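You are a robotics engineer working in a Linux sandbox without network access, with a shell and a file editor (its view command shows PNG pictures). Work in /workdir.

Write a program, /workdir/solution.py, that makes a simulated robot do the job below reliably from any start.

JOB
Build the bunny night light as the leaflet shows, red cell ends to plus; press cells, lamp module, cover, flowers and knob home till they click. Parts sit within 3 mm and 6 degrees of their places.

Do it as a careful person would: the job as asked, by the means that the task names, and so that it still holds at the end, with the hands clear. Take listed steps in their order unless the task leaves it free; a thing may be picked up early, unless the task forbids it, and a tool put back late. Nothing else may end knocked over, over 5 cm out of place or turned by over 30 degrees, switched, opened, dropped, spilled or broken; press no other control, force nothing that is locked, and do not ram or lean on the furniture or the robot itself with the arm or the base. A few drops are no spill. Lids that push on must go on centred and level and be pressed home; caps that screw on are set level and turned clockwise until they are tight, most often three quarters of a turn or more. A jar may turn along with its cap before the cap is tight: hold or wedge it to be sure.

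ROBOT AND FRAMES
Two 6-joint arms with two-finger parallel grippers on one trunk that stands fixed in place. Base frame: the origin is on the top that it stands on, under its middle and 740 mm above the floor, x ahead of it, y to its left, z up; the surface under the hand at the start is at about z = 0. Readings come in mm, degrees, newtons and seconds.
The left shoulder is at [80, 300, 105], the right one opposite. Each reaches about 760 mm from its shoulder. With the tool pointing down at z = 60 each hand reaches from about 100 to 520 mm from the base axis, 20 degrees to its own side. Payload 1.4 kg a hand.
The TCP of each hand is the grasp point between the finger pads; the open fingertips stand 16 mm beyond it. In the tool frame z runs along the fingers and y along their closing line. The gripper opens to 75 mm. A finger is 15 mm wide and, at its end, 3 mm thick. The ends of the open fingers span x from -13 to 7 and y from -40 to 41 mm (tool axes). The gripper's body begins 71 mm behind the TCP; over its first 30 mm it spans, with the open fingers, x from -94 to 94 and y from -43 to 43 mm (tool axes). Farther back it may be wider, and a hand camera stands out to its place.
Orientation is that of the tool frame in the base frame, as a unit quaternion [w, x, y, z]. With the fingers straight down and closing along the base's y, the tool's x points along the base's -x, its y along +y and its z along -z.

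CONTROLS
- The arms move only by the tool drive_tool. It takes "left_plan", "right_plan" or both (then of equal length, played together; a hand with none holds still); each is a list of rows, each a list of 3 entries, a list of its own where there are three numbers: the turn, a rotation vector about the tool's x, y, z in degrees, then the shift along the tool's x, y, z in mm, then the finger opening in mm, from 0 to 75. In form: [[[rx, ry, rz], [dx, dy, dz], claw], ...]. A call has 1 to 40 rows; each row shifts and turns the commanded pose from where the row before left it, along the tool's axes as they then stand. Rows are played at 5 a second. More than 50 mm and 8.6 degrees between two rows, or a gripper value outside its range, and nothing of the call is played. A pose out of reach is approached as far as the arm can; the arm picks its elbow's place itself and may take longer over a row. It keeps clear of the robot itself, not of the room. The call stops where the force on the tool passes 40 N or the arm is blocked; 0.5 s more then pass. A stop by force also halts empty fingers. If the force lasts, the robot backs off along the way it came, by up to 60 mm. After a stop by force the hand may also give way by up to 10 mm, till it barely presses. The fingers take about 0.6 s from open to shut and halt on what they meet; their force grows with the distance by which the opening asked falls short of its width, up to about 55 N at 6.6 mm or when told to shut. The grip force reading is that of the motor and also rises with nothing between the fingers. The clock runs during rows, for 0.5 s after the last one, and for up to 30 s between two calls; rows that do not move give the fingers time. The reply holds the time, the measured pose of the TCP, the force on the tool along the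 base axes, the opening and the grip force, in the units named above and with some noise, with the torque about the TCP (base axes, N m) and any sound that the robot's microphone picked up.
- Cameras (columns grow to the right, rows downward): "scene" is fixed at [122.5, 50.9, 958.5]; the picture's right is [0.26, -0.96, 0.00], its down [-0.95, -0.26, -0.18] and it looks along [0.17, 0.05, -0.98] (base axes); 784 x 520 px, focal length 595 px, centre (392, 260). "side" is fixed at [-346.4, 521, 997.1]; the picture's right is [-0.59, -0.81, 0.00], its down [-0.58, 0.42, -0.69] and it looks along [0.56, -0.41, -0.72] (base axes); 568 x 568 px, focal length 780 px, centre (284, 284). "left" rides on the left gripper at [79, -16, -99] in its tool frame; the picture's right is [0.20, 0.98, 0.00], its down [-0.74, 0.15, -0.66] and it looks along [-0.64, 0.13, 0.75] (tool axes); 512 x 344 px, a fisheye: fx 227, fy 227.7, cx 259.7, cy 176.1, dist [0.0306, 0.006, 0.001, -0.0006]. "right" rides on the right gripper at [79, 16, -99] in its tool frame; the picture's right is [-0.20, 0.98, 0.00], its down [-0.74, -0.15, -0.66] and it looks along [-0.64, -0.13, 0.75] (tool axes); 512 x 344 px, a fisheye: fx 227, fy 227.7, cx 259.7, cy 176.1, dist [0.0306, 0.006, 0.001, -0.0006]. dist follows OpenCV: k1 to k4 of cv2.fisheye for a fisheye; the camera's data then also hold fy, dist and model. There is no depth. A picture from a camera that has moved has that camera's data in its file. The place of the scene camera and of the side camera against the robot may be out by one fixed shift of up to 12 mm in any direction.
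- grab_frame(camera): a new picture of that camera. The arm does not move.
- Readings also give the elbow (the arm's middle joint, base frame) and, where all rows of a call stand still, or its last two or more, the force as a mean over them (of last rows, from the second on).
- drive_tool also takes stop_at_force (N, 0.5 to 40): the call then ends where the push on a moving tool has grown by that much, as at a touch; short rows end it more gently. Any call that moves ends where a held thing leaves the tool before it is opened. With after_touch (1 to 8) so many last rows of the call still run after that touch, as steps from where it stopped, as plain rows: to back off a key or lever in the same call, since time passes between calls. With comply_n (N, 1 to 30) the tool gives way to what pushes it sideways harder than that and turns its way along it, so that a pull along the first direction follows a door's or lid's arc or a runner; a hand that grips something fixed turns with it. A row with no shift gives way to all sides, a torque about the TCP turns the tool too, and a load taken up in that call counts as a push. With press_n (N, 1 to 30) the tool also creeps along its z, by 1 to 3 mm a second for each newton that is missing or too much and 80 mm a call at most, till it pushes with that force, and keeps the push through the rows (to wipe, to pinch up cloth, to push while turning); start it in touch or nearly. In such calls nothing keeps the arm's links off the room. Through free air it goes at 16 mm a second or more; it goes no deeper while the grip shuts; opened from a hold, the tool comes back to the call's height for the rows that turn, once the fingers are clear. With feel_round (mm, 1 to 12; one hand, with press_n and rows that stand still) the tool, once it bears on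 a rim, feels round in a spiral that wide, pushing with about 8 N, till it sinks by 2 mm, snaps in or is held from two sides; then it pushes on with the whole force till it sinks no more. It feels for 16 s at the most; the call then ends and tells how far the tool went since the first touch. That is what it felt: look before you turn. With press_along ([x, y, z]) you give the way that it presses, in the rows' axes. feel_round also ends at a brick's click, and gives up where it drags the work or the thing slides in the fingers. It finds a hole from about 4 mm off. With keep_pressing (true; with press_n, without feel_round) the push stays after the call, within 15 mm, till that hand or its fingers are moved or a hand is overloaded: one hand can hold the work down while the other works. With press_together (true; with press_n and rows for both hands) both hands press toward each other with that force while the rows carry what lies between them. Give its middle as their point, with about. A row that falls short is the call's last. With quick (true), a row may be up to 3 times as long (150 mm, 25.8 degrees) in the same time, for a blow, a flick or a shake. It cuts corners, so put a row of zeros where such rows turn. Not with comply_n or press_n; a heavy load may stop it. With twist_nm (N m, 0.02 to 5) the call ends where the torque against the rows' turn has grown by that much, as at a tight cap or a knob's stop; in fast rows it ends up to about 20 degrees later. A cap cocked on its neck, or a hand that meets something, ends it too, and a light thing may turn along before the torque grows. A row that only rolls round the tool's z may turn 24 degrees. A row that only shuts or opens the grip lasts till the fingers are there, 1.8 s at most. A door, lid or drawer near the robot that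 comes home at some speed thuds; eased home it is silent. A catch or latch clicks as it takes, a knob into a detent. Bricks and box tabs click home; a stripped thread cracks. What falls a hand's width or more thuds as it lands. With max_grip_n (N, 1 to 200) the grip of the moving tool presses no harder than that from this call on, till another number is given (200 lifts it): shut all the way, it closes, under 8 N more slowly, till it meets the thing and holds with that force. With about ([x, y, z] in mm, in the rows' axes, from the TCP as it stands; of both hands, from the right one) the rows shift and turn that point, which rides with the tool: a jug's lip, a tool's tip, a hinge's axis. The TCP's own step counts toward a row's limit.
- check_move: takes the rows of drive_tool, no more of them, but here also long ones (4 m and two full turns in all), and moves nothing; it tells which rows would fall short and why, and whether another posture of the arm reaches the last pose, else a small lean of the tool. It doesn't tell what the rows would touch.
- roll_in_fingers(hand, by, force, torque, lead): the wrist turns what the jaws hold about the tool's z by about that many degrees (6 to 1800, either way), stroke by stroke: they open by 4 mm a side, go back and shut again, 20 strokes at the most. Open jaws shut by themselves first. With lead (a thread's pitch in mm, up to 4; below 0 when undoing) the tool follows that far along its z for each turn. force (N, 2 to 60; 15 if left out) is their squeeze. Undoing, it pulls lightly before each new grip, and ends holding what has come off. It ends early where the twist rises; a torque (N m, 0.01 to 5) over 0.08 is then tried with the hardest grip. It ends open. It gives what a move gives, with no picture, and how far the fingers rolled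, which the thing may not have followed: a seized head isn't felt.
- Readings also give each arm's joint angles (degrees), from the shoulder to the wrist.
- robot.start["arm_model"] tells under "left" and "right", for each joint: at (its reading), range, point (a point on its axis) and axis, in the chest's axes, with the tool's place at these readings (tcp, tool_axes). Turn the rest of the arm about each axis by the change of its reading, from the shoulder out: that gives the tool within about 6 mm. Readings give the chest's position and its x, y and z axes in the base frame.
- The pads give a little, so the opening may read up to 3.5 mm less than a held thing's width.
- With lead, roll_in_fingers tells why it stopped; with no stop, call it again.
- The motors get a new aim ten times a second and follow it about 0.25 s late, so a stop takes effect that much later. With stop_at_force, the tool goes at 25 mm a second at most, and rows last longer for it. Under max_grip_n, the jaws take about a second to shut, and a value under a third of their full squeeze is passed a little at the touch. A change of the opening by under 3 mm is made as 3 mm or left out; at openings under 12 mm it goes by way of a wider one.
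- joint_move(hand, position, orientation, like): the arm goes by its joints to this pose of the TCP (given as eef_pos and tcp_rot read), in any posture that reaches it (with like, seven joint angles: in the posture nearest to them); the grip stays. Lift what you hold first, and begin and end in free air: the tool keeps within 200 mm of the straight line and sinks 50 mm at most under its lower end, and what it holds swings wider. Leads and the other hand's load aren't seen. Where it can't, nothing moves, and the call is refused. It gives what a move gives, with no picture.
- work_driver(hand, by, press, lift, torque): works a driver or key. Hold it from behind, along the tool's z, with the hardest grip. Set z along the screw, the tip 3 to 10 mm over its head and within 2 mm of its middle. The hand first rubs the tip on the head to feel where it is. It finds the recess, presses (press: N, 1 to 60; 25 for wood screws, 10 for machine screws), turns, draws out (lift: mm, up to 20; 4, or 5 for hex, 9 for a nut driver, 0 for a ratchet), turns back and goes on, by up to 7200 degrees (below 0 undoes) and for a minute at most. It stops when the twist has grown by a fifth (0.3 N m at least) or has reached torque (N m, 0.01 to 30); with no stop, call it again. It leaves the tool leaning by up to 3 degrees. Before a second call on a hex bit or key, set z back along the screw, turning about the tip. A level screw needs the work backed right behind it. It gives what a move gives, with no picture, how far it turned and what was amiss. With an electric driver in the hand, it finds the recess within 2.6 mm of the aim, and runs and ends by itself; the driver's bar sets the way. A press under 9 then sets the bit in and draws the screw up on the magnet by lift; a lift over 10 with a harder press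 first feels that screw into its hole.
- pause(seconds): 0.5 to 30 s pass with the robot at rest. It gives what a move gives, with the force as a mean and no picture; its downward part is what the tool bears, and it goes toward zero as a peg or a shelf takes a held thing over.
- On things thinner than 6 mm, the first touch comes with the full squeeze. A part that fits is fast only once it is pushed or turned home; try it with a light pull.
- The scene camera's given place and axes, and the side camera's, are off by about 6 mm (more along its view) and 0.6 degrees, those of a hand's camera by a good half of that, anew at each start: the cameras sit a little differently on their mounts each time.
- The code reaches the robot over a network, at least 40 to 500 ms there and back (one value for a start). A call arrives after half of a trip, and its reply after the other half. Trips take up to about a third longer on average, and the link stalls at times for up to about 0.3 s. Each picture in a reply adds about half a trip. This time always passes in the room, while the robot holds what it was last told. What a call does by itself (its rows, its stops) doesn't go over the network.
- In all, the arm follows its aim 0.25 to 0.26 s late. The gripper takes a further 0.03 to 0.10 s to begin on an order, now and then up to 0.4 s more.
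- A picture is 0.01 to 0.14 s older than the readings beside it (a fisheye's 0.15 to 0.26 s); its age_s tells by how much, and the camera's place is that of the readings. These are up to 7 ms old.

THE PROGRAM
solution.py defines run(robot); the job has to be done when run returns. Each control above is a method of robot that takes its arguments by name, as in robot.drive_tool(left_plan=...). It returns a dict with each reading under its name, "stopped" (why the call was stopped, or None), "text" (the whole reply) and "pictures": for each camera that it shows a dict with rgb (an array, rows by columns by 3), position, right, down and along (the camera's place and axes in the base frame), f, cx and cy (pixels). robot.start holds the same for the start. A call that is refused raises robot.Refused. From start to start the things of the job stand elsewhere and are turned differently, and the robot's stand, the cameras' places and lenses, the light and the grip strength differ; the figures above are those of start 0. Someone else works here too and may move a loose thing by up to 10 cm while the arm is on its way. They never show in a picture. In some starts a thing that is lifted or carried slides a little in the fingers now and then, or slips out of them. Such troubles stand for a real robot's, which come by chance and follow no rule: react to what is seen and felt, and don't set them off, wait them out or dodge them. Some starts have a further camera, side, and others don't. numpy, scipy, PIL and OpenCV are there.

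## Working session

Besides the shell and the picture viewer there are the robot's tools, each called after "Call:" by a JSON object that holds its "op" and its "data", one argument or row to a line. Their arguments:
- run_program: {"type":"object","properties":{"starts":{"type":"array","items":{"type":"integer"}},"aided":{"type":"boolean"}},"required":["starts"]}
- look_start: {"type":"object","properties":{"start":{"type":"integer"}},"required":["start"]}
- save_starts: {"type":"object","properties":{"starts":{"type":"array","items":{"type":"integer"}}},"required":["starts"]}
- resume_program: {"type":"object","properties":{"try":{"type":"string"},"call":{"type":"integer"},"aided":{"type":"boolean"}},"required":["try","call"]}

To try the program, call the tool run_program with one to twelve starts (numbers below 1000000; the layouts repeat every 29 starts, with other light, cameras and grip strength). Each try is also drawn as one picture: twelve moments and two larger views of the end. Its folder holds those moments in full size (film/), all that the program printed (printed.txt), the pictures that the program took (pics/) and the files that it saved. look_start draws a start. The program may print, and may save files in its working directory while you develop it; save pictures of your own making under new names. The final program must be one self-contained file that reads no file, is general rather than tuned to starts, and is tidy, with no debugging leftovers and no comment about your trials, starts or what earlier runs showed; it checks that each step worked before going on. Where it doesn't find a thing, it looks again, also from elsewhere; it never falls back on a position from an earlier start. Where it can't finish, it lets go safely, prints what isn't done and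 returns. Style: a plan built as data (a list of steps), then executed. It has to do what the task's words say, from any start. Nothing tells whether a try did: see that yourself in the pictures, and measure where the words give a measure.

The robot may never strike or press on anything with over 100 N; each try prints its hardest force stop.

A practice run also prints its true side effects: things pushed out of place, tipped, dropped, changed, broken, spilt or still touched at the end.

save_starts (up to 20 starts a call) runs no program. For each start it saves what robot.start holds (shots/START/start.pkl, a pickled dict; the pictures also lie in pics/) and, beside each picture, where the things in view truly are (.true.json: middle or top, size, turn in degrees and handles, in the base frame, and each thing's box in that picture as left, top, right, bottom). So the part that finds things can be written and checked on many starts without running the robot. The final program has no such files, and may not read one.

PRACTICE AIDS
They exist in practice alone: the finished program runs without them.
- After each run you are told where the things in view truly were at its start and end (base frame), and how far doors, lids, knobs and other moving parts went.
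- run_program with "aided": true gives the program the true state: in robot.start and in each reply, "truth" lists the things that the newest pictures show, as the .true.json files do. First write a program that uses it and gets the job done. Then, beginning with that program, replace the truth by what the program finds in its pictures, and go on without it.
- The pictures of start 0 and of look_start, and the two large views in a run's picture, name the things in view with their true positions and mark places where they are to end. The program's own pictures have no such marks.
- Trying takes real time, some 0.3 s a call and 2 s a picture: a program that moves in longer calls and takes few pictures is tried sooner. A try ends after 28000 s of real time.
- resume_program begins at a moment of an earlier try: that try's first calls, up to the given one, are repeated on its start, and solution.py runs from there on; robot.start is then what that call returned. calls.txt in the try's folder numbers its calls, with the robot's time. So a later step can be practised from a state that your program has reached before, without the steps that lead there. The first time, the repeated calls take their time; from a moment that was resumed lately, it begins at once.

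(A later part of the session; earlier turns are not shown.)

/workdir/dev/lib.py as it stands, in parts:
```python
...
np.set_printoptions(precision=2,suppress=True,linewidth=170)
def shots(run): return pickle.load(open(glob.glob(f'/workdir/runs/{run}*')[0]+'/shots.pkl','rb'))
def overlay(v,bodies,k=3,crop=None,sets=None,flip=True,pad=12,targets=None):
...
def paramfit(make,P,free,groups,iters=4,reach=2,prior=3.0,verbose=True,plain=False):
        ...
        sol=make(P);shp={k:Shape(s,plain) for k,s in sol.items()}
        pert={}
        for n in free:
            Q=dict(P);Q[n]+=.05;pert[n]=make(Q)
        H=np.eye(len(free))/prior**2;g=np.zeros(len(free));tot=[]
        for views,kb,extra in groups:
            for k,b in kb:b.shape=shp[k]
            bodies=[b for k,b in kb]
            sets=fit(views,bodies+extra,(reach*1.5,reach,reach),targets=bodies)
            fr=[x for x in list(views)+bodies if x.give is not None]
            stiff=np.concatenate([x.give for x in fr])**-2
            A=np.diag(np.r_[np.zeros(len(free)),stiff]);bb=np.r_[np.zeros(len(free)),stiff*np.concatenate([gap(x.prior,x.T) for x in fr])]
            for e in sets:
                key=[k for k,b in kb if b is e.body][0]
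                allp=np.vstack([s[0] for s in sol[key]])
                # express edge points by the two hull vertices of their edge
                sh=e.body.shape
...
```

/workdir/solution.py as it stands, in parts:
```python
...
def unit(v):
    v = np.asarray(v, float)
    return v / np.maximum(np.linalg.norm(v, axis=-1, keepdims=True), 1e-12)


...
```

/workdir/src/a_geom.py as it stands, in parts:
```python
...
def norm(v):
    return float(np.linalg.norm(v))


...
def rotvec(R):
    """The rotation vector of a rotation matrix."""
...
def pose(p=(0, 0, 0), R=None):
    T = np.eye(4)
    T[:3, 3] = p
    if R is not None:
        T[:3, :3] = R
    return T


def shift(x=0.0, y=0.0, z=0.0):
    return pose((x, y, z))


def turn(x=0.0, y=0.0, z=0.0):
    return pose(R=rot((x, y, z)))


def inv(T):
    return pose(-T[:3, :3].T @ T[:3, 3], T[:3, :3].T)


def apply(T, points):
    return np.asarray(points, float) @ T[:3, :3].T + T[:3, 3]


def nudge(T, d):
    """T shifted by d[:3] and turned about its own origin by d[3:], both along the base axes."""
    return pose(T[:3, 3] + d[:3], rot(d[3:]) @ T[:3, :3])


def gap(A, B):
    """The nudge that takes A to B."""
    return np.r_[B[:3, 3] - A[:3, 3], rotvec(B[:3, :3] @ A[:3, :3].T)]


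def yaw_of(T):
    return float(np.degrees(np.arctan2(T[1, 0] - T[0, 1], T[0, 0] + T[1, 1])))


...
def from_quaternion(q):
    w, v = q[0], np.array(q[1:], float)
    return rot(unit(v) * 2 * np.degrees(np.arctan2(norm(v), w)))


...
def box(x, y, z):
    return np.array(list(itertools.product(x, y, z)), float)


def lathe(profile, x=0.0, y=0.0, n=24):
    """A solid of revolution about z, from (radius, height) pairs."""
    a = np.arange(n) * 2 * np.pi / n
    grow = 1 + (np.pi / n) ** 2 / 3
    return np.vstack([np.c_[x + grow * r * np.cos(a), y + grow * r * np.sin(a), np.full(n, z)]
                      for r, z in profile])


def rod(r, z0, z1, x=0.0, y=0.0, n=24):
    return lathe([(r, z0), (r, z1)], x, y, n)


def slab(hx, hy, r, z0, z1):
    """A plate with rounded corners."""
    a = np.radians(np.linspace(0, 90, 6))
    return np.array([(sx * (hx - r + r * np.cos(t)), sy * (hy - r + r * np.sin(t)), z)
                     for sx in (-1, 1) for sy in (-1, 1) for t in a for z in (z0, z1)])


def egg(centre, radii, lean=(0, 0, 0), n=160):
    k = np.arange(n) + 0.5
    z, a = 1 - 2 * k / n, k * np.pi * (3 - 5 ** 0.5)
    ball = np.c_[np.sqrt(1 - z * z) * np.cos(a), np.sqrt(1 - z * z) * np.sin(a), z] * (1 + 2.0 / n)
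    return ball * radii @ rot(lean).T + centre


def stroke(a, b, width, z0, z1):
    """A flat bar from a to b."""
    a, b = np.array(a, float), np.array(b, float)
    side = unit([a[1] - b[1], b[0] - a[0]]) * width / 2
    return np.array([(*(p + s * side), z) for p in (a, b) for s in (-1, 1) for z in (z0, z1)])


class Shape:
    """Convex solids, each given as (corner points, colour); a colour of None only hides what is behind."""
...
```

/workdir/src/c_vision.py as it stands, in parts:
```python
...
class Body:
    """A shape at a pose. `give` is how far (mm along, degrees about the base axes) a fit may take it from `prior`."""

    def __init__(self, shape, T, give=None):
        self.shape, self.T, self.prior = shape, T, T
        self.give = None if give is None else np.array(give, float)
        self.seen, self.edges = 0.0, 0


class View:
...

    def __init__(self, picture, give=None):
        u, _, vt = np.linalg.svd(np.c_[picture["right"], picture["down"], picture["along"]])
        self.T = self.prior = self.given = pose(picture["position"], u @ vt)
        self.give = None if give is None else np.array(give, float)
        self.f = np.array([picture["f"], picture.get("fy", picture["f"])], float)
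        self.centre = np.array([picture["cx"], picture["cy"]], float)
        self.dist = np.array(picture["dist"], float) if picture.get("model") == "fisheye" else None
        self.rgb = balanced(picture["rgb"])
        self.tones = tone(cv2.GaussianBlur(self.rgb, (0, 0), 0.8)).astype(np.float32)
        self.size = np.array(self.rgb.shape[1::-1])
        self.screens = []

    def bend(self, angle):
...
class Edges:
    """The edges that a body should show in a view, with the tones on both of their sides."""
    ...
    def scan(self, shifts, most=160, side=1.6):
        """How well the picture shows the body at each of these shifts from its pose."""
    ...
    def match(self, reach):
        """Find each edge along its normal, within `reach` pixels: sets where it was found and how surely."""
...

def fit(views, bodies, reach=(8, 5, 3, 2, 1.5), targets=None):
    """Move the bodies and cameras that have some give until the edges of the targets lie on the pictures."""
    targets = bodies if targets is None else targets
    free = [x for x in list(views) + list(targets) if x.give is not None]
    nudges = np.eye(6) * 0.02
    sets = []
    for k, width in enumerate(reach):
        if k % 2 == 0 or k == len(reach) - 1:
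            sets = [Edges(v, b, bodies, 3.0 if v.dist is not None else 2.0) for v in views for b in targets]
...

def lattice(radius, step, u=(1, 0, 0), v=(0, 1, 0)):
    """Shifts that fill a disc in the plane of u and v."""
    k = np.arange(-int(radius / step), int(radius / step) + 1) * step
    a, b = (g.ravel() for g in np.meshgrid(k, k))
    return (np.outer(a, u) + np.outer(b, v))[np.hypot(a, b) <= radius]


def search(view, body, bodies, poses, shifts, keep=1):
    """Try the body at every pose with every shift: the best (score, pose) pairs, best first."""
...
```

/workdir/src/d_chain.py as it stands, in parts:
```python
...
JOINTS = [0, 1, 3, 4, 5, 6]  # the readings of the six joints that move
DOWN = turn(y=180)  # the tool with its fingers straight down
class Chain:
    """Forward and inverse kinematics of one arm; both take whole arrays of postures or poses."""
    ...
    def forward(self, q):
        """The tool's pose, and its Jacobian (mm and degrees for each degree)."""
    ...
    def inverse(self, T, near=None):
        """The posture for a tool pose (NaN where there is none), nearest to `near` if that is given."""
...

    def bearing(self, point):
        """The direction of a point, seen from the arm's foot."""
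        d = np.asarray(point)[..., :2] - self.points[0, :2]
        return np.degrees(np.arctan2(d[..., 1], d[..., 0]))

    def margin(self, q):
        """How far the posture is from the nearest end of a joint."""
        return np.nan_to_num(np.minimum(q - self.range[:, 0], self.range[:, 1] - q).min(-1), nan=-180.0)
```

View /workdir/dev/v.png

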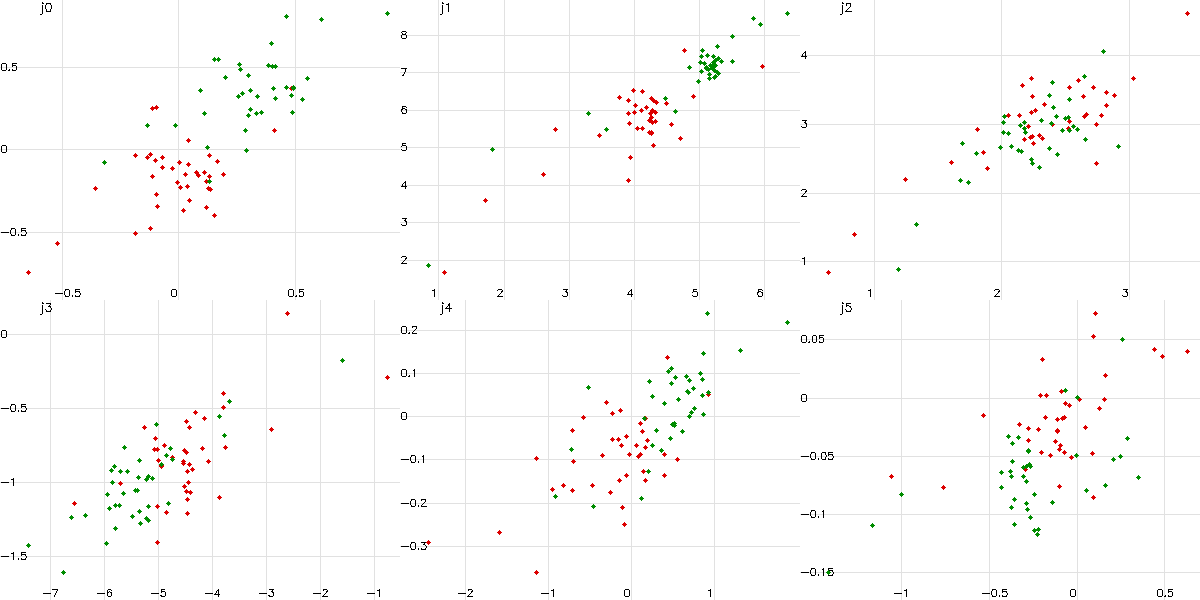

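```bash
cd /workdir && cat > src/b_models.py <<'E'


# ----------------------------------------------------------------------------
# The kit. A thing's origin is the middle of the face that it stands on.
# ----------------------------------------------------------------------------

WHITE, BLACK, STEEL, WOOD = (222, 222, 220), (42, 44, 50), (185, 185, 190), (205, 172, 120)
RED, BLUE, PINK, GOLD = (200, 42, 42), (50, 105, 175), (220, 115, 160), (215, 178, 60)
GREEN, DARK_GREEN, SHADOW = (85, 150, 75), (28, 100, 48), (28, 42, 24)

PLATE = 14.0  # the height of the base's plate
DECK = 32.0  # the height of the cover's top
BOARD = 9.0  # the height of the boards that the parts come on
HOLDERS = (31.0, -31.0)
SHAFT = (48.0, -34.2)
FLOWER_HOLES = ((-52.0, -36.1), (-19.0, -43.2), (14.0, -43.2))


def base_solids():
    solids = []
    for y in HOLDERS:
        wide = (y - 10.4, y + 10.4)
        solids += [(box((-29.8, 29.8), wide, (0, 1)), BLACK), (box((-48.9, -39.9), (y - 1.1, y + 1.1), (0, 0.2)), BLACK)]
        for s in (-1, 1):
            solids.append((box((s * 26.05, s * 29.8), wide, (0, 16)), BLACK))
            solids += [(box((s * 16.2, s * 21.9), (y + t * 7.6, y + t * 10.25), (0, 11)), BLACK) for t in (-1, 1)]
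    for x, y in ((44.5, 31.1), (36.9, -46.75)):
        solids += [(box((x - a, x + a), (y - b, y + b), (0, 0.2)), RED) for a, b in ((4.5, 1.1), (1.1, 4.5))]
    solids += [(stroke((-34.15, 0), end, 1.3, 0.5, 0.8), (60, 60, 60)) for end in ((-30.3, 25), (-30.3, -25), (-12, 0))]
    solids += [(stroke((37.2, 20), (36.2, -18), 1.3, 0.5, 0.8), RED),
               (box((-12.8, 12.8), (-9.3, 9.3), (0, 9.7)), BLACK),
               (box((-6.7, 6.7), (-6.7, 6.7), (0, 11.6)) + (*SHAFT, 0), BLUE),
               (rod(2.8, 11.6, 44, *SHAFT, n=12), STEEL),
               (slab(75, 60, 16, -6, 0), WHITE)]
    return [(points + (0, 0, PLATE), colour) for points, colour in solids]


def cover_solids():
    holes = [(rod(3.4, DECK, DECK + 0.05, x, y, 16), SHADOW) for x, y in FLOWER_HOLES]
    return holes + [(rod(5.6, DECK, DECK + 0.05, *SHAFT, n=16), SHADOW), (slab(74, 59, 14.4, 0, DECK), GREEN),
                    (rod(19.7, DECK, 45.5), GREEN), (rod(13.65, 45.5, 45.55), (35, 75, 28))]


def cell_solids():
    parts = ((6.8, -24.8, 8.9, 24, BLACK), (6.8, 8.9, 23.7, 24, RED), (2.6, 23.7, 25, 12, STEEL))
    return [(rod(r, a, b, n=n)[:, [2, 0, 1]] + (0, 0, 7), colour) for r, a, b, n, colour in parts]


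def lamp_solids():
    return [(box((-13, 13), (-9.5, 9.5), (0, 2.3)), DARK_GREEN), (rod(8.1, 2.3, 30), WHITE),
            (egg((0, 0, 32.5), (5.1, 5.1, 5.4), n=100), GOLD)]


def flower_solids():
    petals = [(rod(4.05, 12.8, 19.7, 7.05 * np.cos(a), 7.05 * np.sin(a), 12), PINK) for a in np.arange(6) * np.pi / 3]
    return petals + [(rod(7, 12.8, 19.7, n=12), PINK), (lathe([(3.7, 19.7), (2.9, 21.5), (1.1, 22.8)], n=12), GOLD),
                     (rod(5.6, 0, 1.5, n=16), (25, 80, 35)), (rod(2.5, 1.5, 12.8, n=12), (25, 80, 35))]


def knob_solids():
    return [(rod(11, 0, 16.4), (192, 162, 114))]


def diffuser_solids():
    return [(lathe([(13, 0), (13, 31.5), (11.6, 34.5)]), (222, 212, 140))]


def finger_solids(opening):
    """Both fingers, in the tool's frame."""
    cuts = ((16, -5, 6, 0, 2.6), (-9.2, -27.5, 5.8, 0.6, 7.2), (-45, -54.4, 5.6, 2.2, 22.2))
    return [(np.vstack([box((far, near), (s * (opening / 2 + inner), s * (opening / 2 + outer)), (z,))
                        for z, far, near, inner, outer in pair]), (34, 34, 34))
            for s in (-1, 1) for pair in zip(cuts, cuts[1:])]
E
cd dev && cat > lay.py <<'E'
from lib import *
def truth(n):
    out={}
    for cam in('scene','side','left','right'):
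        try:t=json.load(open(f'/workdir/shots/{n}/pics/000_{cam}.true.json'))
        except FileNotFoundError:continue
        for x in (t['things'] if isinstance(t,dict) else t):out[x['name'],tuple(x['centre'])]=x
    o={}
    for (k,c),x in out.items():o.setdefault(k.split()[-1] if 'board' not in k else k.split()[-2]+'board',[]).append(x)
    return o
def TT(x,z=None):return shift(*x['centre'][:2],x['foot_top_z'][0] if z is None else z)@turn(z=x['yaw'])
if __name__=='__main__':
  for n in range(29):
    t=truth(n);st=pickle.load(open(f'../shots/{n}/start.pkl','rb'));C={h:Chain(st,h) for h in('left','right')}
    B=TT(t['base'][0],0)
    def best(src,dst,z,yaws,syms,hs=('right',),hover=25):
        res=[]
        for h in hs:
            opts=[(y,l,s) for y in yaws for l in range(-10,41,5) for s in syms]
            G=np.array([shift(z=z)@turn(z=y)@turn(y=-l)@DOWN@shift(z=-8) for y,l,s in opts]);S=np.array([dst@turn(z=s) for y,l,s in opts])
            m=np.min([C[h].margin(C[h].inverse(shift(z=dz)@X@G)) for X in(src,S) for dz in(0,hover)],0)
            ok=[(abs(o[1]),o[1]) for o,mm in zip(opts,m) if mm>5]
            res.append(f'{min(ok)[1]:3d}' if ok else '  X')
        return '/'.join(res)
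    s=f"{n:2d} B{np.round(B[:2,3])} {yaw_of(B):5.0f} "
    s+='cell '+' '.join(best(TT(c),B@shift(0,y,15),10,(0,180),(0,)) for c in t['cell'][:1] for y in HOLDERS)
    s+=' lamp '+best(TT(t['module'][0],9),B@shift(z=24),22,range(0,360,15),(0,180))
    s+=' flo '+' '.join(best(TT(t['peg'][0],9),B@shift(x,y,46),17,range(0,360,60),range(0,360,60)) for x,y in FLOWER_HOLES)
    s+=' knob '+best(TT(t['knob'][0],9),B@shift(*SHAFT,47),13,range(0,360,15),(0,))+best(TT(t['knob'][0],9),B@shift(*SHAFT,47),13,range(0,360,15),range(0,360,30))
    s+=' dif '+best(TT(t['diffuser'][0],9),B@shift(z=50),28,range(0,360,15),range(0,360,30))
    if 'cover' in t:s+=' cover '+best(TT(t['cover'][0]),B@shift(z=14),42,range(0,360,15),(0,),('left','right'),55)
    if 'shade' in t:s+=' bunny '+best(TT(t['shade'][0]),B@shift(z=46),30,(0,180),(0,),('left','right'),50)
    print(s)
E
python lay.py
```

```text
 0 B[306.  31.]   -91 cell   0   0 lamp   0 flo   0   0   0 knob   0  0 dif   0 cover   0/  X bunny   X/ 25
 1 B[300.  64.]   -92 cell   5   0 lamp   0 flo  10   0   0 knob   0  0 dif  -5 cover   0/  X bunny   X/  X
 2 B[309.   2.]   -96 cell   0   0 lamp   0 flo   0   0   0 knob   0  0 dif   0 cover   0/  X bunny   X/ 15
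 3 B[284. -41.]   -95 cell   0   0 lamp   0 flo   0   0   0 knob   0  0 dif   0 cover   0/ 35 bunny   X/  X
 4 B[333.  78.]   -94 cell  10   5 lamp   0 flo  15  10   0 knob   0  0 dif -10 cover  10/  X bunny   X/  X
 5 B[287.  31.]   -87 cell   0   0 lamp   0 flo   0   0   0 knob   0  0 dif   0 cover   0/  X bunny   X/  X
 6 B[302.  78.]  -128 cell   5   5 lamp   0 flo  20 -10   0 knob   0  0 dif  -5 cover  15/  X bunny   0/  X
 7 B[260.   7.]   105 cell   0   0 lamp   0 flo   0   0   0 knob   0  0 dif   0 cover   0/  X bunny   5/ 25
 8 B[239.  96.]   -97 cell   5   0 lamp   0 flo -10   0   0 knob   0  0 dif   0 cover   0/  X bunny   X/  X
 9 B[293.  50.]   -81 cell   0   0 lamp   0 flo   0   0   0 knob   0  0 dif   0 cover   X/  X bunny   0/ 35
10 B[378.  32.]   -27 cell  -5   0 lamp   0 flo   0   0   0 knob   0  0 dif  -5 cover  10/  X bunny  10/  X
11 B[245. 104.]   -92 cell   5   0 lamp   0 flo  15   0   0 knob   0  0 dif  -5 cover   0/  X bunny   X/  X
12 B[299.   8.]   -91 cell   0   0 lamp   0 flo   0   0   0 knob   0  0 dif   0 cover   5/ 35 bunny   X/  X
13 B[308. -14.]   -94 cell   0   0 lamp   0 flo   0   0   0 knob   0  0 dif   0 cover   0/ 20 bunny   X/  X
14 B[284.  49.]   -91 cell   0   0 lamp   0 flo  -5   0   0 knob   0  0 dif   0 cover   0/  X bunny   X/  X
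15 B[326.  57.]   -88 cell   5   0 lamp   0 flo  15   0   0 knob   0  0 dif  -5 cover   0/  X bunny   5/  X
16 B[291.  87.]   -92 cell   5   0 lamp   0 flo  15  -5   0 knob   0  0 dif  -5 cover   0/  X bunny   X/  X
17 B[255.  57.]  -166 cell   0   0 lamp   0 flo -10   0   0 knob   0  0 dif   0 cover   0/  X bunny   0/  X
18 B[271.   1.]   171 cell   0   0 lamp   0 flo  -5   0   0 knob   0  0 dif   0 cover   0/  X bunny   X/  X
19 B[279.  92.]   -80 cell  10   0 lamp   0 flo  15   0   0 knob   0  0 dif  -5 cover   0/  X bunny   X/  X
20 B[265. 111.]   -92 cell  10   5 lamp   0 flo  15 -10   0 knob   0  0 dif -10 cover   0/  X bunny   X/  X
21 B[302. 151.]   -91 cell  20  15 lamp -10 flo  30  20  15 knob   0  0 dif  20 cover   0/  X bunny   0/  X
22 B[268.  52.]   -69 cell   0   0 lamp   0 flo   0   0   0 knob   0  0 dif   0 cover   0/  X bunny   X/  X
23 B[326.   9.]   -97 cell   0   0 lamp   0 flo   0   0   0 knob   0  0 dif   0 cover   0/  X bunny   X/  X
24 B[280.  70.]   -96 cell   5   0 lamp   0 flo  10   0   0 knob   0  0 dif   0 cover   0/  X bunny   X/  X
25 B[326.  44.]  -112 cell   5   0 lamp   0 flo -10   0   0 knob   0  0 dif  -5 cover   0/  X bunny   0/  X
26 B[242.  35.]   -92 cell   0   0 lamp   0 flo   0   0   0 knob   0  0 dif   0 cover   0/  X bunny   X/  X
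27 B[324. -67.]   -95 cell   0   0 lamp   0 flo   0   0   0 knob   0  0 dif   0 cover  15/ 35 bunny   X/  X
28 B[281.  95.]   -84 cell  10   0 lamp   0 flo  15  10   0 knob   0  0 dif  -5 cover   0/  X bunny   0/  X
```

```bash
cd /workdir && python - <<'E'
s=open('src/c_vision.py').read()
i=s.index('def fit(');j=s.index('def lattice(')
old=s[i:j]
l=open('dev/lib.py').read()
# keep the many-view fit for model fitting only
l=l.replace("def shots(run)", old.replace('def fit(','def mfit(')+"""_B=Body;_V=View
class Body(_B):
    def __init__(s,shape,T,give=None): _B.__init__(s,shape,T);s.give=None if give is None else np.array(give,float)
class View(_V):
    def __init__(s,pic,give=None): _V.__init__(s,pic);s.give=None if give is None else np.array(give,float)
def shots(run)""",1).replace("sets=fit(views","sets=mfit(views")
open('dev/lib.py','w').write(l)
new='''def fit(view, bodies, targets, free, spread, reach=(6, 4, 3, 2, 1.5)):
    """Move what is free (the view, or bodies) till the targets' edges lie on the picture.

    `spread` is the covariance of the free poses about their priors. Sets how much of each target was seen, and
    returns the information that the picture holds about the free poses."""
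    stiff, nudges = np.linalg.inv(spread), np.eye(6) * 0.02
    for k, width in enumerate(reach):
        if k % 2 == 0 or k == len(reach) - 1:
            sets = [e for e in (Edges(view, b, bodies, view.spacing) for b in targets) if len(e.points)]
        slopes = []
        for e in sets:
            e.match(width)
            error, J = e.error(), np.zeros((len(e.points), len(stiff)))
            for x, moved in ((e.body, e.error), (view, lambda T: e.error(camera=T))):
                if x in free:
                    J[:, 6 * free.index(x):][:, :6] = np.array([moved(nudge(x.T, d)) - error for d in nudges]).T / 0.02
            slopes.append(J)
        for scale in (0.7, 0.4, 0.25):
            information, pull = 0 * stiff, stiff @ np.concatenate([gap(x.prior, x.T) for x in free])
            for e, J in zip(sets, slopes):
                error = e.error()
                weight = e.weight / (1 + (error / (scale * width)) ** 2) ** 2 / max(0.5, 0.25 * width) ** 2
                information, pull = information + (J.T * weight) @ J, pull + J.T @ (weight * error)
            for x, d in zip(free, np.linalg.solve(stiff + information, -pull).reshape(-1, 6)):
                x.T = nudge(x.T, d)
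    for body in targets:
        good = [(e.weight > 0.08) & (np.abs(e.error()) < 1.0) for e in sets if e.body is body]
        body.edges = sum(map(len, good))
        body.seen = sum(g.sum() for g in good) / max(body.edges, 1)
    return information


'''
s=s[:i]+new+s[j:]
s=s.replace('''    """A shape at a pose. `give` is how far (mm along, degrees about the base axes) a fit may take it from `prior`."""

    def __init__(self, shape, T, give=None):
        self.shape, self.T, self.prior = shape, T, T
        self.give = None if give is None else np.array(give, float)
        self.seen, self.edges = 0.0, 0
''','''    """A shape at the pose T; the last fit saw the part `seen` of its `edges`."""

    def __init__(self, shape, T):
        self.shape, self.T, self.prior = shape, T, T
        self.seen, self.edges = 0.0, 0

    def correct(self, d):
        self.T = nudge(self.T, d)
''')
s=s.replace("def __init__(self, picture, give=None):","def __init__(self, picture):").replace("        self.give = None if give is None else np.array(give, float)\n","")
s=s.replace("        self.screens = []\n","        self.spacing = 2.0 if self.dist is None else 3.0  # pixels between the points of an edge\n        self.screens = []  # (shape, pose in the camera's frame) of what rides with the camera\n")
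s+='''

class Belief:
    """One Gaussian over small corrections, six numbers each, to the poses of things, arms and cameras."""

    def __init__(self):
        self.owners, self.P = [], np.zeros((0, 0))

    def loosen(self, owner, spread, keep=1.0):
        """Keep only this part of what is known about the owner, and add a spread to it."""
        if owner not in self.owners:
            self.owners.append(owner)
            self.P = np.pad(self.P, (0, 6))
        k = slice(6 * self.owners.index(owner), 6 * self.owners.index(owner) + 6)
        self.P[k] *= keep
        self.P[:, k] *= keep
        self.P[k, k] += np.diag(np.square(spread))

    def link(self, sums):
        """The matrix that gives some poses' corrections, each a sum {owner: factor} of those kept here."""
        return np.block([[terms.get(owner, np.zeros((6, 6))) for owner in self.owners] for terms in sums])

    def spread(self, link):
        return link @ self.P @ link.T

    def learn(self, link, change, information):
        """Take in a fit that moved the linked poses by `change`."""
        spread = self.spread(link)
        gain = np.linalg.solve(spread, link @ self.P).T
        self.P -= gain @ (spread - np.linalg.inv(np.linalg.inv(spread) + information)) @ gain.T
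        self.P = (self.P + self.P.T) / 2
        for owner, d in zip(self.owners, (gain @ change).reshape(-1, 6)):
            owner.correct(d)
'''
open('src/c_vision.py','w').write(s)
s=open('src/d_chain.py').read()
s=s.replace('''    def bearing(self''','''    def nearest(self, T, q, margin=3.0):
        """The posture near q, within the joints' ranges, that has the tool at T's place and leans least from T."""
        weight = np.array([1, 1, 1, 0.3, 0.3, 0.3])
        low, high = (self.range + (margin, -margin)).T
        q = np.clip(q, low, high)
        for _ in range(25):
            now, J = self.forward(q)
            J, error = J * weight[:, None], gap(now, T) * weight
            for _ in range(3):
                step = np.linalg.solve(J.T @ J + 0.002 * np.eye(6), J.T @ error)
                J = J * ~(((q <= low) & (step < 0)) | ((q >= high) & (step > 0)))
            q = np.clip(q + step / max(np.abs(step).max() / 10, 1), low, high)
            if np.abs(step).max() < 0.002:
                break
        return q

    def bearing(self''')
open('src/d_chain.py','w').write(s)
E
cat > src/e_arm.py <<'E'


# ----------------------------------------------------------------------------
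# Arms. Poses given to and by an arm are true ones; postures are as the motors read them.
# ----------------------------------------------------------------------------

class Setback(Exception):
    """A step did not work out this time."""


class Offsets:
    """Six numbers by which readings are off."""

    def __init__(self):
        self.value = np.zeros(6)

    def correct(self, d):
        self.value = self.value + d


class Arm:
    SLACK = np.array([0.3, 0.85, -0.65, 0.5, 0.4, 0.4])  # degrees by which friction lets each joint lag
    SHAKE = np.array([1.6, -1.45, 1.3, -1.15, 1.0, -0.85, 0.7, -0.5, 0.0])  # a dying shake, in units of that
    STIFFNESS = np.array([1.4, 1.4, 1.4, 0.175, 0.175, 0.175])  # N m for each degree of lag
    DRIFT = np.array([1.2, 1.2, 1.2, 0.3, 0.3, 0.3])  # the tool's error that no joint offset explains
    TIPS = box((-5, 6), (-1, 1), (16,))

    def __init__(self, robot, side, belief):
        self.robot, self.side, self.belief = robot, side, belief
        self.chain = Chain(robot.start, side)
        self.offsets, self.drift = Offsets(), Offsets()
        belief.loosen(self.offsets, [1.0, 1.2, 1.5, 2.0, 2.0, 2.0])
        belief.loosen(self.drift, self.DRIFT)
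        self.q, self.clicks = self.chain.home, 0
        self.note(robot.start)
        self.aim, self.opening = self.read, self.width
        self.mount = inv(self.read) @ View(robot.start["pictures"][side]).T
        self.load, self.grip = None, None

    def note(self, reply):
        """Take in the readings of a reply."""
        self.reply, before = reply, self.q
        self.read = pose(reply[self.side + "_eef_pos"], from_quaternion(reply[self.side + "_tcp_rot"]))
        self.q = self.chain.nearest(self.read, np.array(reply[self.side + "_joint angles"])[JOINTS], -5)
        self.width = reply[self.side + "_opening"]
        self.clicks += "click" in reply["text"].lower()
        keep = np.exp(-(np.abs(self.q - before).max() + 0.3) / 40)
        self.drift.value = self.drift.value * keep
        self.belief.loosen(self.drift, self.DRIFT * np.sqrt(1 - keep ** 2), keep)

    def pose_at(self, q):
        return nudge(self.chain.forward(q + self.offsets.value)[0], self.drift.value)

    @property
    def T(self):
        return self.pose_at(self.q)

    def posture(self, T, near=None):
        """The posture that brings the tool to T, or as near to it as the joints allow."""
        seed = (self.q if near is None else near) + self.offsets.value
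        exact = self.chain.inverse(nudge(T, -self.drift.value), seed) - self.offsets.value
        if self.chain.margin(exact) > 3:
            return exact
        q = seed - self.offsets.value
        for _ in range(3):
            q = self.chain.nearest(nudge(self.chain.forward(q)[0], gap(self.pose_at(q), T)), q)
        return q

    def lens_terms(self):
        """How the hand camera's pose follows from the arm's errors."""
        T, J = self.chain.forward(self.q + self.offsets.value)
        lever = np.eye(6)
        lever[:3, 3:] = np.radians(np.cross(np.eye(3), T[:3, :3] @ self.mount[:3, 3])).T
        return {self.offsets: lever @ J, self.drift: lever}

    def view(self, picture=None):
        """A picture of the hand camera, with the fingers and their load screened off."""
        view = View(picture or self.robot.grab_frame(camera=self.side)["pictures"][self.side])
        view.T = view.prior = self.T @ self.mount
        view.screens = [(Shape([(points, None) for points, _ in finger_solids(self.width)]), inv(self.mount))]
        return view

    def play(self, postures, opening=None, step=40.0, **options):
        """Command these postures, one after another; tells whether all were played."""
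        self.opening = self.opening if opening is None else opening
        poses, last = [self.aim], self.chain.nearest(self.aim, self.q, -5)
        for q in postures:
            d = gap(poses[-1], self.chain.forward(q)[0])
            n = int(max(norm(d[:3]) / step, norm(d[3:]) / 7)) + 1
            poses += list(self.chain.forward(np.linspace(last, q, n + 1)[1:])[0])
            last = q
        for k in range(0, len(poses) - 1, 40):
            moves = [inv(a) @ b for a, b in zip(poses[k:k + 40], poses[k + 1:])]
            rows = [[rotvec(D).tolist(), D[:3, 3].tolist(), float(self.opening)] for D in moves]
            self.note(self.robot.drive_tool(**{self.side + "_plan": rows}, **options))
            self.aim = poses[k + len(rows)]
            if self.reply["stopped"] or "out of reach" in self.reply["text"]:
                self.aim = self.read
                return False
        return True

    def fingers(self, opening, **options):
        self.opening = opening
        self.note(self.robot.drive_tool(**{self.side + "_plan": [[[0, 0, 0], [0, 0, 0], float(opening)]] * 3}, **options))

    def line(self, T, step=12.0):
        """Postures along the straight way from the tool's present pose to T."""
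        start, way = self.T, [self.q]
        d = gap(start, T)
        n = int(max(norm(d[:3]) / step, norm(d[3:]) / 5)) + 1
        for k in range(n):
            way.append(self.posture(nudge(start, d * (k + 1) / n), way[-1]))
        return way[1:]

    def move(self, T, step=12.0, opening=None):
        way = self.line(T, step)
        if not self.play(way + way[-1:], opening):
            raise Setback("the %s arm was stopped" % self.side)

    def settle(self, T, within=0.6, tries=4, way=()):
        """Come to rest at T in free air: a dying shake leaves each joint in the middle of its slack."""
        way = list(way) or self.line(T)
        q = self.posture(T, way[-1])
        for _ in range(tries):
            if not self.play(way + list(q + self.SHAKE[:, None] * self.SLACK)):
                raise Setback("the %s arm was stopped" % self.side)
            way, self.aim = [], nudge(self.aim, 0.5 * gap(self.aim, self.read))
            miss = gap(self.pose_at(q), self.T)
            if norm(miss[:3] * (1, 1, 0.4)) < within:
                break

    def lowest(self, T):
        """The height of the lowest point of the fingers and their load, with the tool at T."""
        points = self.TIPS * (1, self.opening / 2 + 3, 1)
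        if self.load:
            points = np.vstack([points, apply(self.grip, self.load.outer)])
        return apply(T, points)[:, 2].min()

    def route(self, goal, height):
        """Postures that go up, across with everything above `height`, and down to the posture `goal`."""
        n = int(np.abs(goal - self.q).max() / 7) + 1
        way = []
        for q in np.linspace(self.q, goal, n + 1):
            for _ in range(2):
                T = self.pose_at(q)
                if self.lowest(T) < height - 1:
                    q = self.posture(shift(z=height - self.lowest(T)) @ T, q)
            way.append(q)
        return way + [goal]

    def pushing(self, q, force):
        """The posture to command so that the soft joints, held at q, push with this force (N, base axes)."""
        J = self.chain.forward(q + self.offsets.value)[1]
        return q + np.degrees(J[:3]).T @ force / 1000 / self.STIFFNESS
E
cd dev && python -c "
from lib import *
print('ok')"
```

```text
ok
```

```bash
cd /workdir && python - <<'E'
s=open('src/e_arm.py').read()
s=s.replace('''        view.screens = [(Shape([(points, None) for points, _ in finger_solids(self.width)]), inv(self.mount))]
        return view
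''','''        hand = [points for points, _ in finger_solids(self.width)] + [box((-70, 6), (-65, 65), (-45, -100))]
        view.screens = [(Shape([(points, None) for points in hand]), inv(self.mount))]
        return view

    def find_fingers(self, picture):
        """Work out from the empty fingers in a picture how the camera sits on the hand; tells whether it could."""
        view, fingers = View(picture), Body(Shape(finger_solids(self.width), plain=True), DOWN)
        view.T = view.prior = DOWN @ inv(self.read) @ view.given
        sight = unit(-view.T[:3, 3])
        shifts = np.vstack([lattice(8, 0.7, view.T[:3, 0], view.T[:3, 1]) + d * sight for d in range(-8, 9, 2)])
        view.T = DOWN @ inv(search(view, fingers, [fingers], [DOWN], shifts)[0][1]) @ view.T
        fit(view, [fingers], [fingers], [view], np.diag([2.5, 2.5, 2.5, 0.3, 0.3, 0.3]) ** 2, (3, 2, 1.5))
        if fingers.seen > 0.5:
            self.mount = inv(DOWN) @ view.T
        return fingers.seen > 0.5
''')
open('src/e_arm.py','w').write(s)
s=open('src/b_models.py').read()
s=s.replace("cuts = ((16, -5, 6, 0, 2.6), (-9.2, -27.5, 5.8, 0.6, 7.2), (-45, -54.4, 5.6, 2.2, 22.2))","cuts = ((16, -5, 6, 0, 2.4), (-9.2, -27.5, 5.8, 0.6, 7.2), (-45, -54.4, 5.6, 2.2, 22.2))")
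open('src/b_models.py','w').write(s)
E
cat > src/f_bench.py <<'E'


# ----------------------------------------------------------------------------
# The bench: where everything stands, kept up to date from the pictures.
# ----------------------------------------------------------------------------

SAME = np.eye(6)


class Thing(Body):
    def __init__(self, name, solids):
        super().__init__(None, np.eye(4))
        self.name, self.solids = name, []
        self.add(solids, np.eye(4))

    def add(self, solids, T):
        """Make these solids, at the pose T in its own frame, a part of the thing."""
        self.solids = self.solids + [(apply(T, points), colour) for points, colour in solids]
        self.shape = Shape(self.solids)
        self.outer = self.shape.points[ConvexHull(self.shape.points).vertices]

    @property
    def sighted(self):
        return self.edges >= 12 and self.seen > 0.4


class Bench:
    def __init__(self, robot):
        self.robot, self.belief, self.standing = robot, Belief(), []
        self.arms = {side: Arm(robot, side, self.belief) for side in ("left", "right")}

    def stand(self, thing, T, spread):
        """From now on the thing stands at T, give or take this spread."""
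        thing.T = T
        self.belief.loosen(thing, spread, keep=0)
        if thing not in self.standing:
            self.standing.append(thing)

    def register(self, view, terms):
        """Fit the camera and all that stands in its view to the picture, and learn from that."""
        for thing in self.standing:
            thing.prior, thing.seen, thing.edges = thing.T, 0.0, 0
            self.belief.loosen(thing, [0.1, 0.1, 0.01, 0.003, 0.003, 0.05])
        sets = [Edges(view, thing, self.standing, 2 * view.spacing) for thing in self.standing]
        sets = [e for e in sets if len(e.points) >= 6]
        if not sets:
            return
        shown = [e.body for e in sets]
        link = self.belief.link([terms] + [{thing: SAME} for thing in shown])
        spread = self.belief.spread(link)
        chief = int(np.argmax([len(e.points) for e in sets]))
        relative = np.zeros((3, len(spread)))
        relative[:, :3], relative[:, 6 * chief + 6:][:, :3] = np.eye(3), -np.eye(3)
        relative[:, 3:6] = np.radians(np.cross(np.eye(3), shown[chief].T[:3, 3] - view.T[:3, 3])).T
        doubt = np.sqrt(np.trace(relative @ spread @ relative.T))
        shifts = lattice(np.clip(2.5 * doubt, 6, 45), np.clip(doubt / 8, 1, 1.8))
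        scores = sum(len(e.points) ** 0.5 * e.scan(shifts, 80) for e in sets)
        view.T = pose(-shifts[scores.argmax()]) @ view.T
        fit(view, self.standing, shown, [view] + shown, spread, (10, 10, 7, 5, 3, 2) if doubt > 5 else (4, 3, 2))
        good = [thing for thing in shown if thing.sighted]
        for thing in set(shown) - set(good):
            thing.T = thing.prior
        if not good:
            view.T = view.prior
            return
        link = self.belief.link([terms] + [{thing: SAME} for thing in good])
        information = fit(view, self.standing, good, [view] + good, self.belief.spread(link), (2, 1.5))
        change = np.concatenate([gap(x.prior, x.T) for x in [view] + good])
        for thing in good:
            thing.T = thing.prior
        self.belief.learn(link, change, information)

    def look(self, arm, picture=None):
        """Take a picture with the hand's camera, and update the arm and the things in view from it."""
        view = arm.view(picture)
        if arm.load:
            view.screens.append((Shape([(arm.load.outer, None)]), inv(arm.mount) @ arm.grip))
        self.belief.loosen(arm.drift, [0.2, 0.2, 0.2, 0.08, 0.08, 0.08])
        self.register(view, arm.lens_terms())
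        view.T = arm.T @ arm.mount
        del view.screens[1:]
        return view
E
cat > dev/hook.py <<'E'
import pickle,time
np.set_printoptions(precision=1,suppress=True,linewidth=170)
LOG={'views':[],'calls':[]}
class Spy:
    def __init__(s,robot):
        s.rb=robot;s.start=robot.start;s.Refused=robot.Refused;s.truth={};s.n=0;s.upd(robot.start);s.last=robot.start
    def upd(s,r):
        if r.get('truth'):
            s.now=r['truth']
            for n in {t['name'] for t in r['truth']}: s.truth[n]=[t for t in r['truth'] if t['name']==n]
    def __getattr__(s,name):
        def f(**k):
            r=getattr(s.rb,name)(**k);s.upd(r);s.n+=1
            if name!='grab_frame':
                s.last=r
                ex=[l for l in r['text'].split('\n') if not l.startswith(('left_','right_','chest','t:')) and 'joints allow' not in l]
                if ex:print('  !!',s.n,[e[:200] for e in ex])
            else: s.pic=r['pictures'][k['camera']]
            return r
        return f
def keep(tag,bench,view,arm=None,**extra):
    LOG['views'].append(dict(tag=tag,n=bench.robot.n,pic=bench.robot.pic,T=view.T,things=[(t.name,t.T,t.seen,t.edges) for t in bench.standing],truth=getattr(bench.robot,'now',None),
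       arm=arm and dict(side=arm.side,T=arm.T,q=arm.q,width=arm.width,mount=arm.mount,load=arm.load and arm.load.name,grip=arm.grip,off=arm.offsets.value,drift=arm.drift.value),**extra))
def dump(): pickle.dump(LOG,open('shots.pkl','wb'))
def tool(p,yaw=0,tilt=0): return pose(p)@turn(z=yaw)@turn(y=-tilt)@DOWN
E
cat > dev/e2.py <<'E'
NAMES={'night light base':('base',base_solids,0),'battery cell':('cell',cell_solids,9),'lamp module':('lamp',lamp_solids,9),'green lamp cover':('cover',cover_solids,9),'pink flower peg':('flower',flower_solids,9),'wooden dimmer knob':('knob',knob_solids,9),'yellow diffuser':('diffuser',diffuser_solids,9),
 'night light cover board':('mat',lambda:[(slab(95,120,8,0,9),WOOD)],0),'night light fittings board':('tray',lambda:[(slab(100,110,8,0,9),WOOD)],0)}
def setup(robot):
    rb=Spy(robot);b=Bench(rb);b.t={}
    for t in robot.start['truth']:
        if t['name'] in NAMES:
            n,f,z=NAMES[t['name']];th=Thing(n,f());b.t.setdefault(n,[]).append(th);th.tname=t['name']
            b.stand(th,shift(*t['centre'][:2],z)@turn(z=t['yaw']),[1,1,.05,.02,.02,1])
    for h,a in b.arms.items():
        m=a.mount;ok=a.find_fingers(robot.start['pictures'][h]);print(h,'fingers',ok,gap(m,a.mount))
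        rb.pic=robot.start['pictures'][h];look(b,a,'start',robot.start['pictures'][h])
    return b
def look(b,a,tag,pic=None,say=True):
    T=a.T;v=b.look(a,pic);keep(tag,b,v,a)
    if say:print(len(LOG['views'])-1,tag,'jump',gap(T,a.T),' '.join(f'{t.name}{t.seen:.2f}' for t in b.standing if t.edges>=12))
    return v
def tr(b,th,T=None):
    T=th.T if T is None else T
    x=min(b.robot.truth[th.tname],key=lambda t:norm(np.array(t['centre'][:2])-T[:2,3]));return x
def trs(b,th,T=None):
    x=tr(b,th,T);return f"{x['centre']} yaw {x['yaw']} tilt {x['tilt']} z {x['foot_top_z']}"
def refresh(b,a,th,tag):
    v=look(b,a,tag);x=tr(b,th)
    if norm(np.array(x['centre'][:2])-th.T[:2,3])>8:
        print('MOVED',th.name,x['centre']);b.stand(th,shift(*x['centre'][:2],th.T[2,3])@turn(z=x['yaw']),[1,1,.05,.02,.02,1]);return True
def park(b,a):
    s=1 if a.side=='left' else -1
    a.play(a.route(a.chain.inverse(tool((60+120,s*(300+200),190),s*60,20)),130))
def plan(a,part,dst,z,yaws,syms,hover):
    opts=[(y,l,s) for y in yaws for l in range(0,41,5) for s in syms];C=a.chain
    G=np.array([shift(z=z)@turn(z=y)@turn(y=-l)@DOWN@shift(z=-16) for y,l,s in opts]);S=np.array([turn(z=s) for y,l,s in opts])
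    m=np.min([C.margin(C.inverse(shift(z=dz)@X@G)-a.offsets.value) for X in(part.T,dst@S) for dz in(0,hover)],0)
    k=np.argmin([o[1]-min(mm,15)*.3+1000*(mm<5) for o,mm in zip(opts,m)]);print('plan',opts[k],m[k]);return G[k],S[k]
def held(b,a,v,spread):
    p=a.load;p.T=p.prior=a.T@a.grip
    fit(v,b.standing+[p],[p],[p],np.diag(spread)**2,(5,3,2,1.5));return inv(a.T)@p.T
def pick(b,a,part,G,width,up,force):
    while True:
        a.play(a.route(a.posture(shift(z=up+15)@part.T@G,a.chain.inverse(part.T@G)),85),opening=min(75,width+24))
        if not refresh(b,a,part,'over '+part.name):
            a.settle(shift(z=up)@part.T@G,1.5)
            if not refresh(b,a,part,'above'):break
    a.settle(part.T@G,1);look(b,a,'at');print('  miss',gap(part.T@G,a.T))
    if norm(gap(part.T@G,a.T)[:3])>1.5:a.settle(part.T@G,1)
    a.fingers(0,max_grip_n=force);print('  width',a.width,a.reply[a.side+'_gripper_force'])
    b.belief.loosen(part,[1,1,.1,.3,.3,2]);T=part.T;look(b,a,'shut');print('  shifted',gap(T,part.T),trs(b,part))
    a.load,a.grip=part,inv(a.T)@part.T;b.standing.remove(part);print('  grip err',gap(inv(G),a.grip))
    a.move(shift(z=30)@a.T,6);v=look(b,a,'lifted');g=held(b,a,v,[1,1,1,2,2,2]);print('  slide',gap(a.grip,g),round(part.seen,2),part.edges,a.width,trs(b,part))
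def seat(b,a,part,S,entry,over,force=25):
    base=b.t['base'][0];at=lambda up:shift(z=up)@base.T@S@inv(a.grip)
    while True:
        a.play(a.route(a.posture(at(over+15),a.chain.inverse(at(0))),80))
        if not refresh(b,a,base,'over base'):
            a.settle(at(over),1)
            if not refresh(b,a,base,'near base'):break
    err=lambda:gap(base.T@S,a.T@a.grip)
    a.settle(at(entry+4),.5);v=look(b,a,'hover');g=held(b,a,v,[1,1,1,2,2,2]);print('  slide',gap(a.grip,g),round(part.seen,2),part.edges,'err',err())
    c0=a.clicks
    for peck in range(8):
        a.settle(at(entry+3),.5);e0=err()
        qs=[a.posture(at(z)) for z in np.arange(entry+2,entry-8,-1.)]
        a.play([q+(-1)**i*1.2*a.SLACK for i,q in enumerate(qs)]+[qs[-1]]);e1=err();v=look(b,a,'peck',say=False)
        print('  peck',e0[:3],e1[:3],'seen',err(),a.reply[a.side+'_force'],trs(b,part,base.T@S))
        if err()[2]<entry-2.5:break
    else:
        return False
    q=a.posture(at(0))
    for F in(0,3,6,9,12,16,20,24,28):
        if F>force:break
        p=a.pushing(q,np.array([0,0,-F]));a.play([p+x*a.SLACK for x in(1.3,-1.3,1,-1,0,0)],step=10);print('  F',F,err(),a.reply[a.side+'_force'])
        if a.clicks>c0:break
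    look(b,a,'pressed');print('  ',err(),trs(b,part,base.T@S),'| base',trs(b,base))
    a.play([a.q,a.q],step=8);a.fingers(a.width+8);a.load=None;a.move(shift(z=35)@a.T,6);base.add(part.solids,S);look(b,a,'left');print('  ',trs(b,part,base.T@S))
    return True
def run(robot):
    b=setup(robot);L,R=b.arms['left'],b.arms['right'];t=b.t;base=t['base'][0]
    try:
        park(b,L)
        for c,y in zip(t['cell'],HOLDERS):
            S=shift(0,y,PLATE+1);G,sym=plan(R,c,base.T@S,2.5,(0,180),(0,),25);pick(b,R,c,G,14,18,200)
            if not seat(b,R,c,S@sym,15,25):return
        c=t['lamp'][0];S=shift(0,0,PLATE+9.7);G,sym=plan(R,c,base.T@S,14,range(0,360,15),(0,180),25);pick(b,R,c,G,16,28,200)
        if not seat(b,R,c,S@sym,7,20):return
        park(b,R)
    finally: dump()
E
cat > mk.sh <<'E'
#!/bin/sh
cd /workdir; cat src/*.py "$@" > solution.py; python -m py_compile solution.py
E
chmod +x mk.sh; ./mk.sh dev/hook.py dev/e2.py
```

```text
(no output)
```

Call:
{"op": "run_program", "data": {
  "starts": [0],
  "aided": true
}}

```text
start 0: the program ran to its end; ended at 295 s after 150 calls; force stops 0; side effects: nl lamp is still touched; picture: runs/009_start0/film.png
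truly, at the start (base frame, mm): night light base middle [306.0, 31.0, 29.0], turned -91.0 degrees; yellow diffuser middle [384.0, -213.0, 27.0], turned -85.0 degrees; hollow bunny shade middle [217.0, 200.0, 47.0], turned -71.0 degrees; battery cell middle [298.0, -117.0, 16.0], turned -87.0 degrees; battery cell middle [343.0, -115.0, 16.0], turned -87.0 degrees; lamp module middle [319.0, -211.0, 25.0], turned -87.0 degrees; green lamp cover middle [381.0, 245.0, 32.0], turned -89.0 degrees; wooden dimmer knob middle [397.0, -147.0, 18.0], turned -87.0 degrees; pink flower peg middle [450.0, -103.0, 16.0], turned -87.0 degrees; pink flower peg middle [454.0, -158.0, 16.0], turned -87.0 degrees; pink flower peg middle [457.0, -213.0, 16.0], turned -87.0 degrees; night light cover board middle [331.0, 245.0, 5.0], turned -89.0 degrees; night light fittings board middle [376.0, -168.0, 6.0], turned -87.0 degrees; night light leaflet middle [609.0, 37.0, 133.0], turned -82.0 degrees
truly, at the end (base frame, mm): night light base middle [307.0, 33.0, 29.0], turned -91.0 degrees; yellow diffuser middle [384.0, -213.0, 27.0], turned -85.0 degrees; hollow bunny shade middle [217.0, 200.0, 47.0], turned -71.0 degrees; battery cell middle [338.0, 32.0, 25.0], turned -91.0 degrees; battery cell middle [276.0, 33.0, 25.0], turned -92.0 degrees; lamp module middle [307.0, 33.0, 45.0], turned -91.0 degrees; green lamp cover middle [381.0, 245.0, 32.0], turned -89.0 degrees; wooden dimmer knob middle [397.0, -147.0, 18.0], turned -87.0 degrees; pink flower peg middle [450.0, -103.0, 16.0], turned -87.0 degrees; pink flower peg middle [453.0, -158.0, 16.0], turned -87.0 degrees; pink flower peg middle [457.0, -213.0, 16.0], turned -87.0 degrees; night light fittings board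 middle [376.0, -168.0, 6.0], turned -87.0 degrees; night light cover board middle [331.0, 245.0, 5.0], turned -89.0 degrees; night light leaflet middle [609.0, 37.0, 133.0], turned -82.0 degrees
.1  1.  -2.8  0.1  0.1  0.1] base0.66 mat1.00 tray1.00
   [275.0, 31.0, 25.0] yaw -92.0 tilt 0 z [18.0, 32.0]
plan (45, 0, 0) 13.237743165064657
24 over lamp jump [-1.  -1.   3.5  0.  -0.5  0.1] diffuser0.40 lamp0.92 knob0.68 flower0.82 flower0.83 flower0.68 tray1.00
25 above jump [-0.2 -0.1  0.1  0.  -0.2  0. ] diffuser0.17 lamp0.94 knob0.73 flower0.73 flower0.84 flower0.74 tray1.00
26 at jump [-0.2 -1.2  0.   0.1 -0.  -0.1] lamp0.82 knob0.71 flower0.76 flower0.75 tray1.00
  miss [-0.1 -0.8 -0.2  0.1  0.1 -0.1]
  width 14.3 55.1
27 shut jump [ 0.4  0.   0.   0.1 -0.1 -0. ] diffuser0.26 lamp0.79 knob0.65 flower0.75 flower0.80 tray1.00
  shifted [-0.2 -0.8  0.   0.   0.  -0.1] [318.0, -212.0, 25.0] yaw -87.0 tilt 1 z [2.0, 48.0]
  grip err [-0.   0.  -0.1 -0.1 -0.3 -0. ]
28 lifted jump [ 0.1 -0.4  0.3  0.  -0.2 -0.1] diffuser0.49 knob0.68 flower0.76 flower0.87 flower0.81 tray1.00
  slide [ 0.1 -0.1  0.   0.   0.3  0.7] 0.68 90 14.3 [317.0, -212.0, 50.0] yaw -87.0 tilt 1 z [27.0, 73.0]
29 over base jump [ 0.1 -0.4 -2.  -0.4 -0.4 -0.1] base0.85 cover1.00 mat0.99 tray0.99
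30 near base jump [-1.2  0.9 -0.5 -0.2 -0.1  0.1] base0.79 cover1.00 mat0.99 tray1.00
31 hover jump [-0.4  0.4 -0.2 -0.1 -0.2  0.1] base0.78 cover1.00 mat1.00 tray0.97
  slide [ 0.2 -0.2 -0.   0.5  0.3  0.1] 0.7 90 err [ 0.3  0.1 11.9 -0.1  0.1  0.3]
  peck [-0.6  0.8  9. ] [0.9 0.2 5.3] seen [ 0.7 -0.7  5.6  0.4 -0.5  0.1] [-0.2, -1.4, 1.5] [306.0, 31.0, 45.0] yaw -91.0 tilt 1 z [22.0, 68.0]
  peck [ 0.  -0.4  9. ] [0.6 0.2 5.5] seen [ 0.7 -0.6  5.5  0.2 -0.4 -0.1] [0.3, -0.4, 1.3] [307.0, 31.0, 45.0] yaw -91.0 tilt 1 z [22.0, 68.0]
  peck [ 0.1  0.4 10.8] [0.1 0.5 5.7] seen [ 0.6 -0.5  5.3  0.3 -0.4 -0. ] [0.8, -0.7, 2.2] [307.0, 32.0, 45.0] yaw -91.0 tilt 1 z [22.0, 68.0]
  peck [-0.5  0.1  8.6] [-0.1  0.7  5.7] seen [ 0.4 -0.3  5.7  0.5 -0.6 -0. ] [-0.4, -1.8, 0.0] [306.0, 32.0, 45.0] yaw -91.0 tilt 0 z [23.0, 68.0]
  peck [0.9 0.1 8.4] [ 0.8 -0.1  5.8] seen [-0.2  0.3  5.5  0.2 -0.4  0.3] [0.9, -1.0, 1.4] [306.0, 33.0, 45.0] yaw -91.0 tilt 2 z [22.0, 69.0]
  peck [ 0.6  1.2 11.8] [0.8 0.  6.1] seen [-0.   0.1  5.8  0.5 -0.3  0. ] [0.4, 0.1, 3.3] [306.0, 33.0, 46.0] yaw -91.0 tilt 1 z [23.0, 69.0]
  peck [ 0.8  1.1 11.7] [-0.2  1.   5.5] seen [ 0.   0.1  5.5  0.5 -0.3  0.3] [0.5, -0.7, -0.2] [307.0, 33.0, 45.0] yaw -91.0 tilt 1 z [22.0, 68.0]
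  peck [ 0.4  0.9 10.1] [-0.5  0.6  5.1] seen [-0.   0.1  5.2  0.4 -0.4  0. ] [-1.9, -0.7, 0.5] [307.0, 33.0, 45.0] yaw -91.0 tilt 1 z [22.0, 68.0]
```

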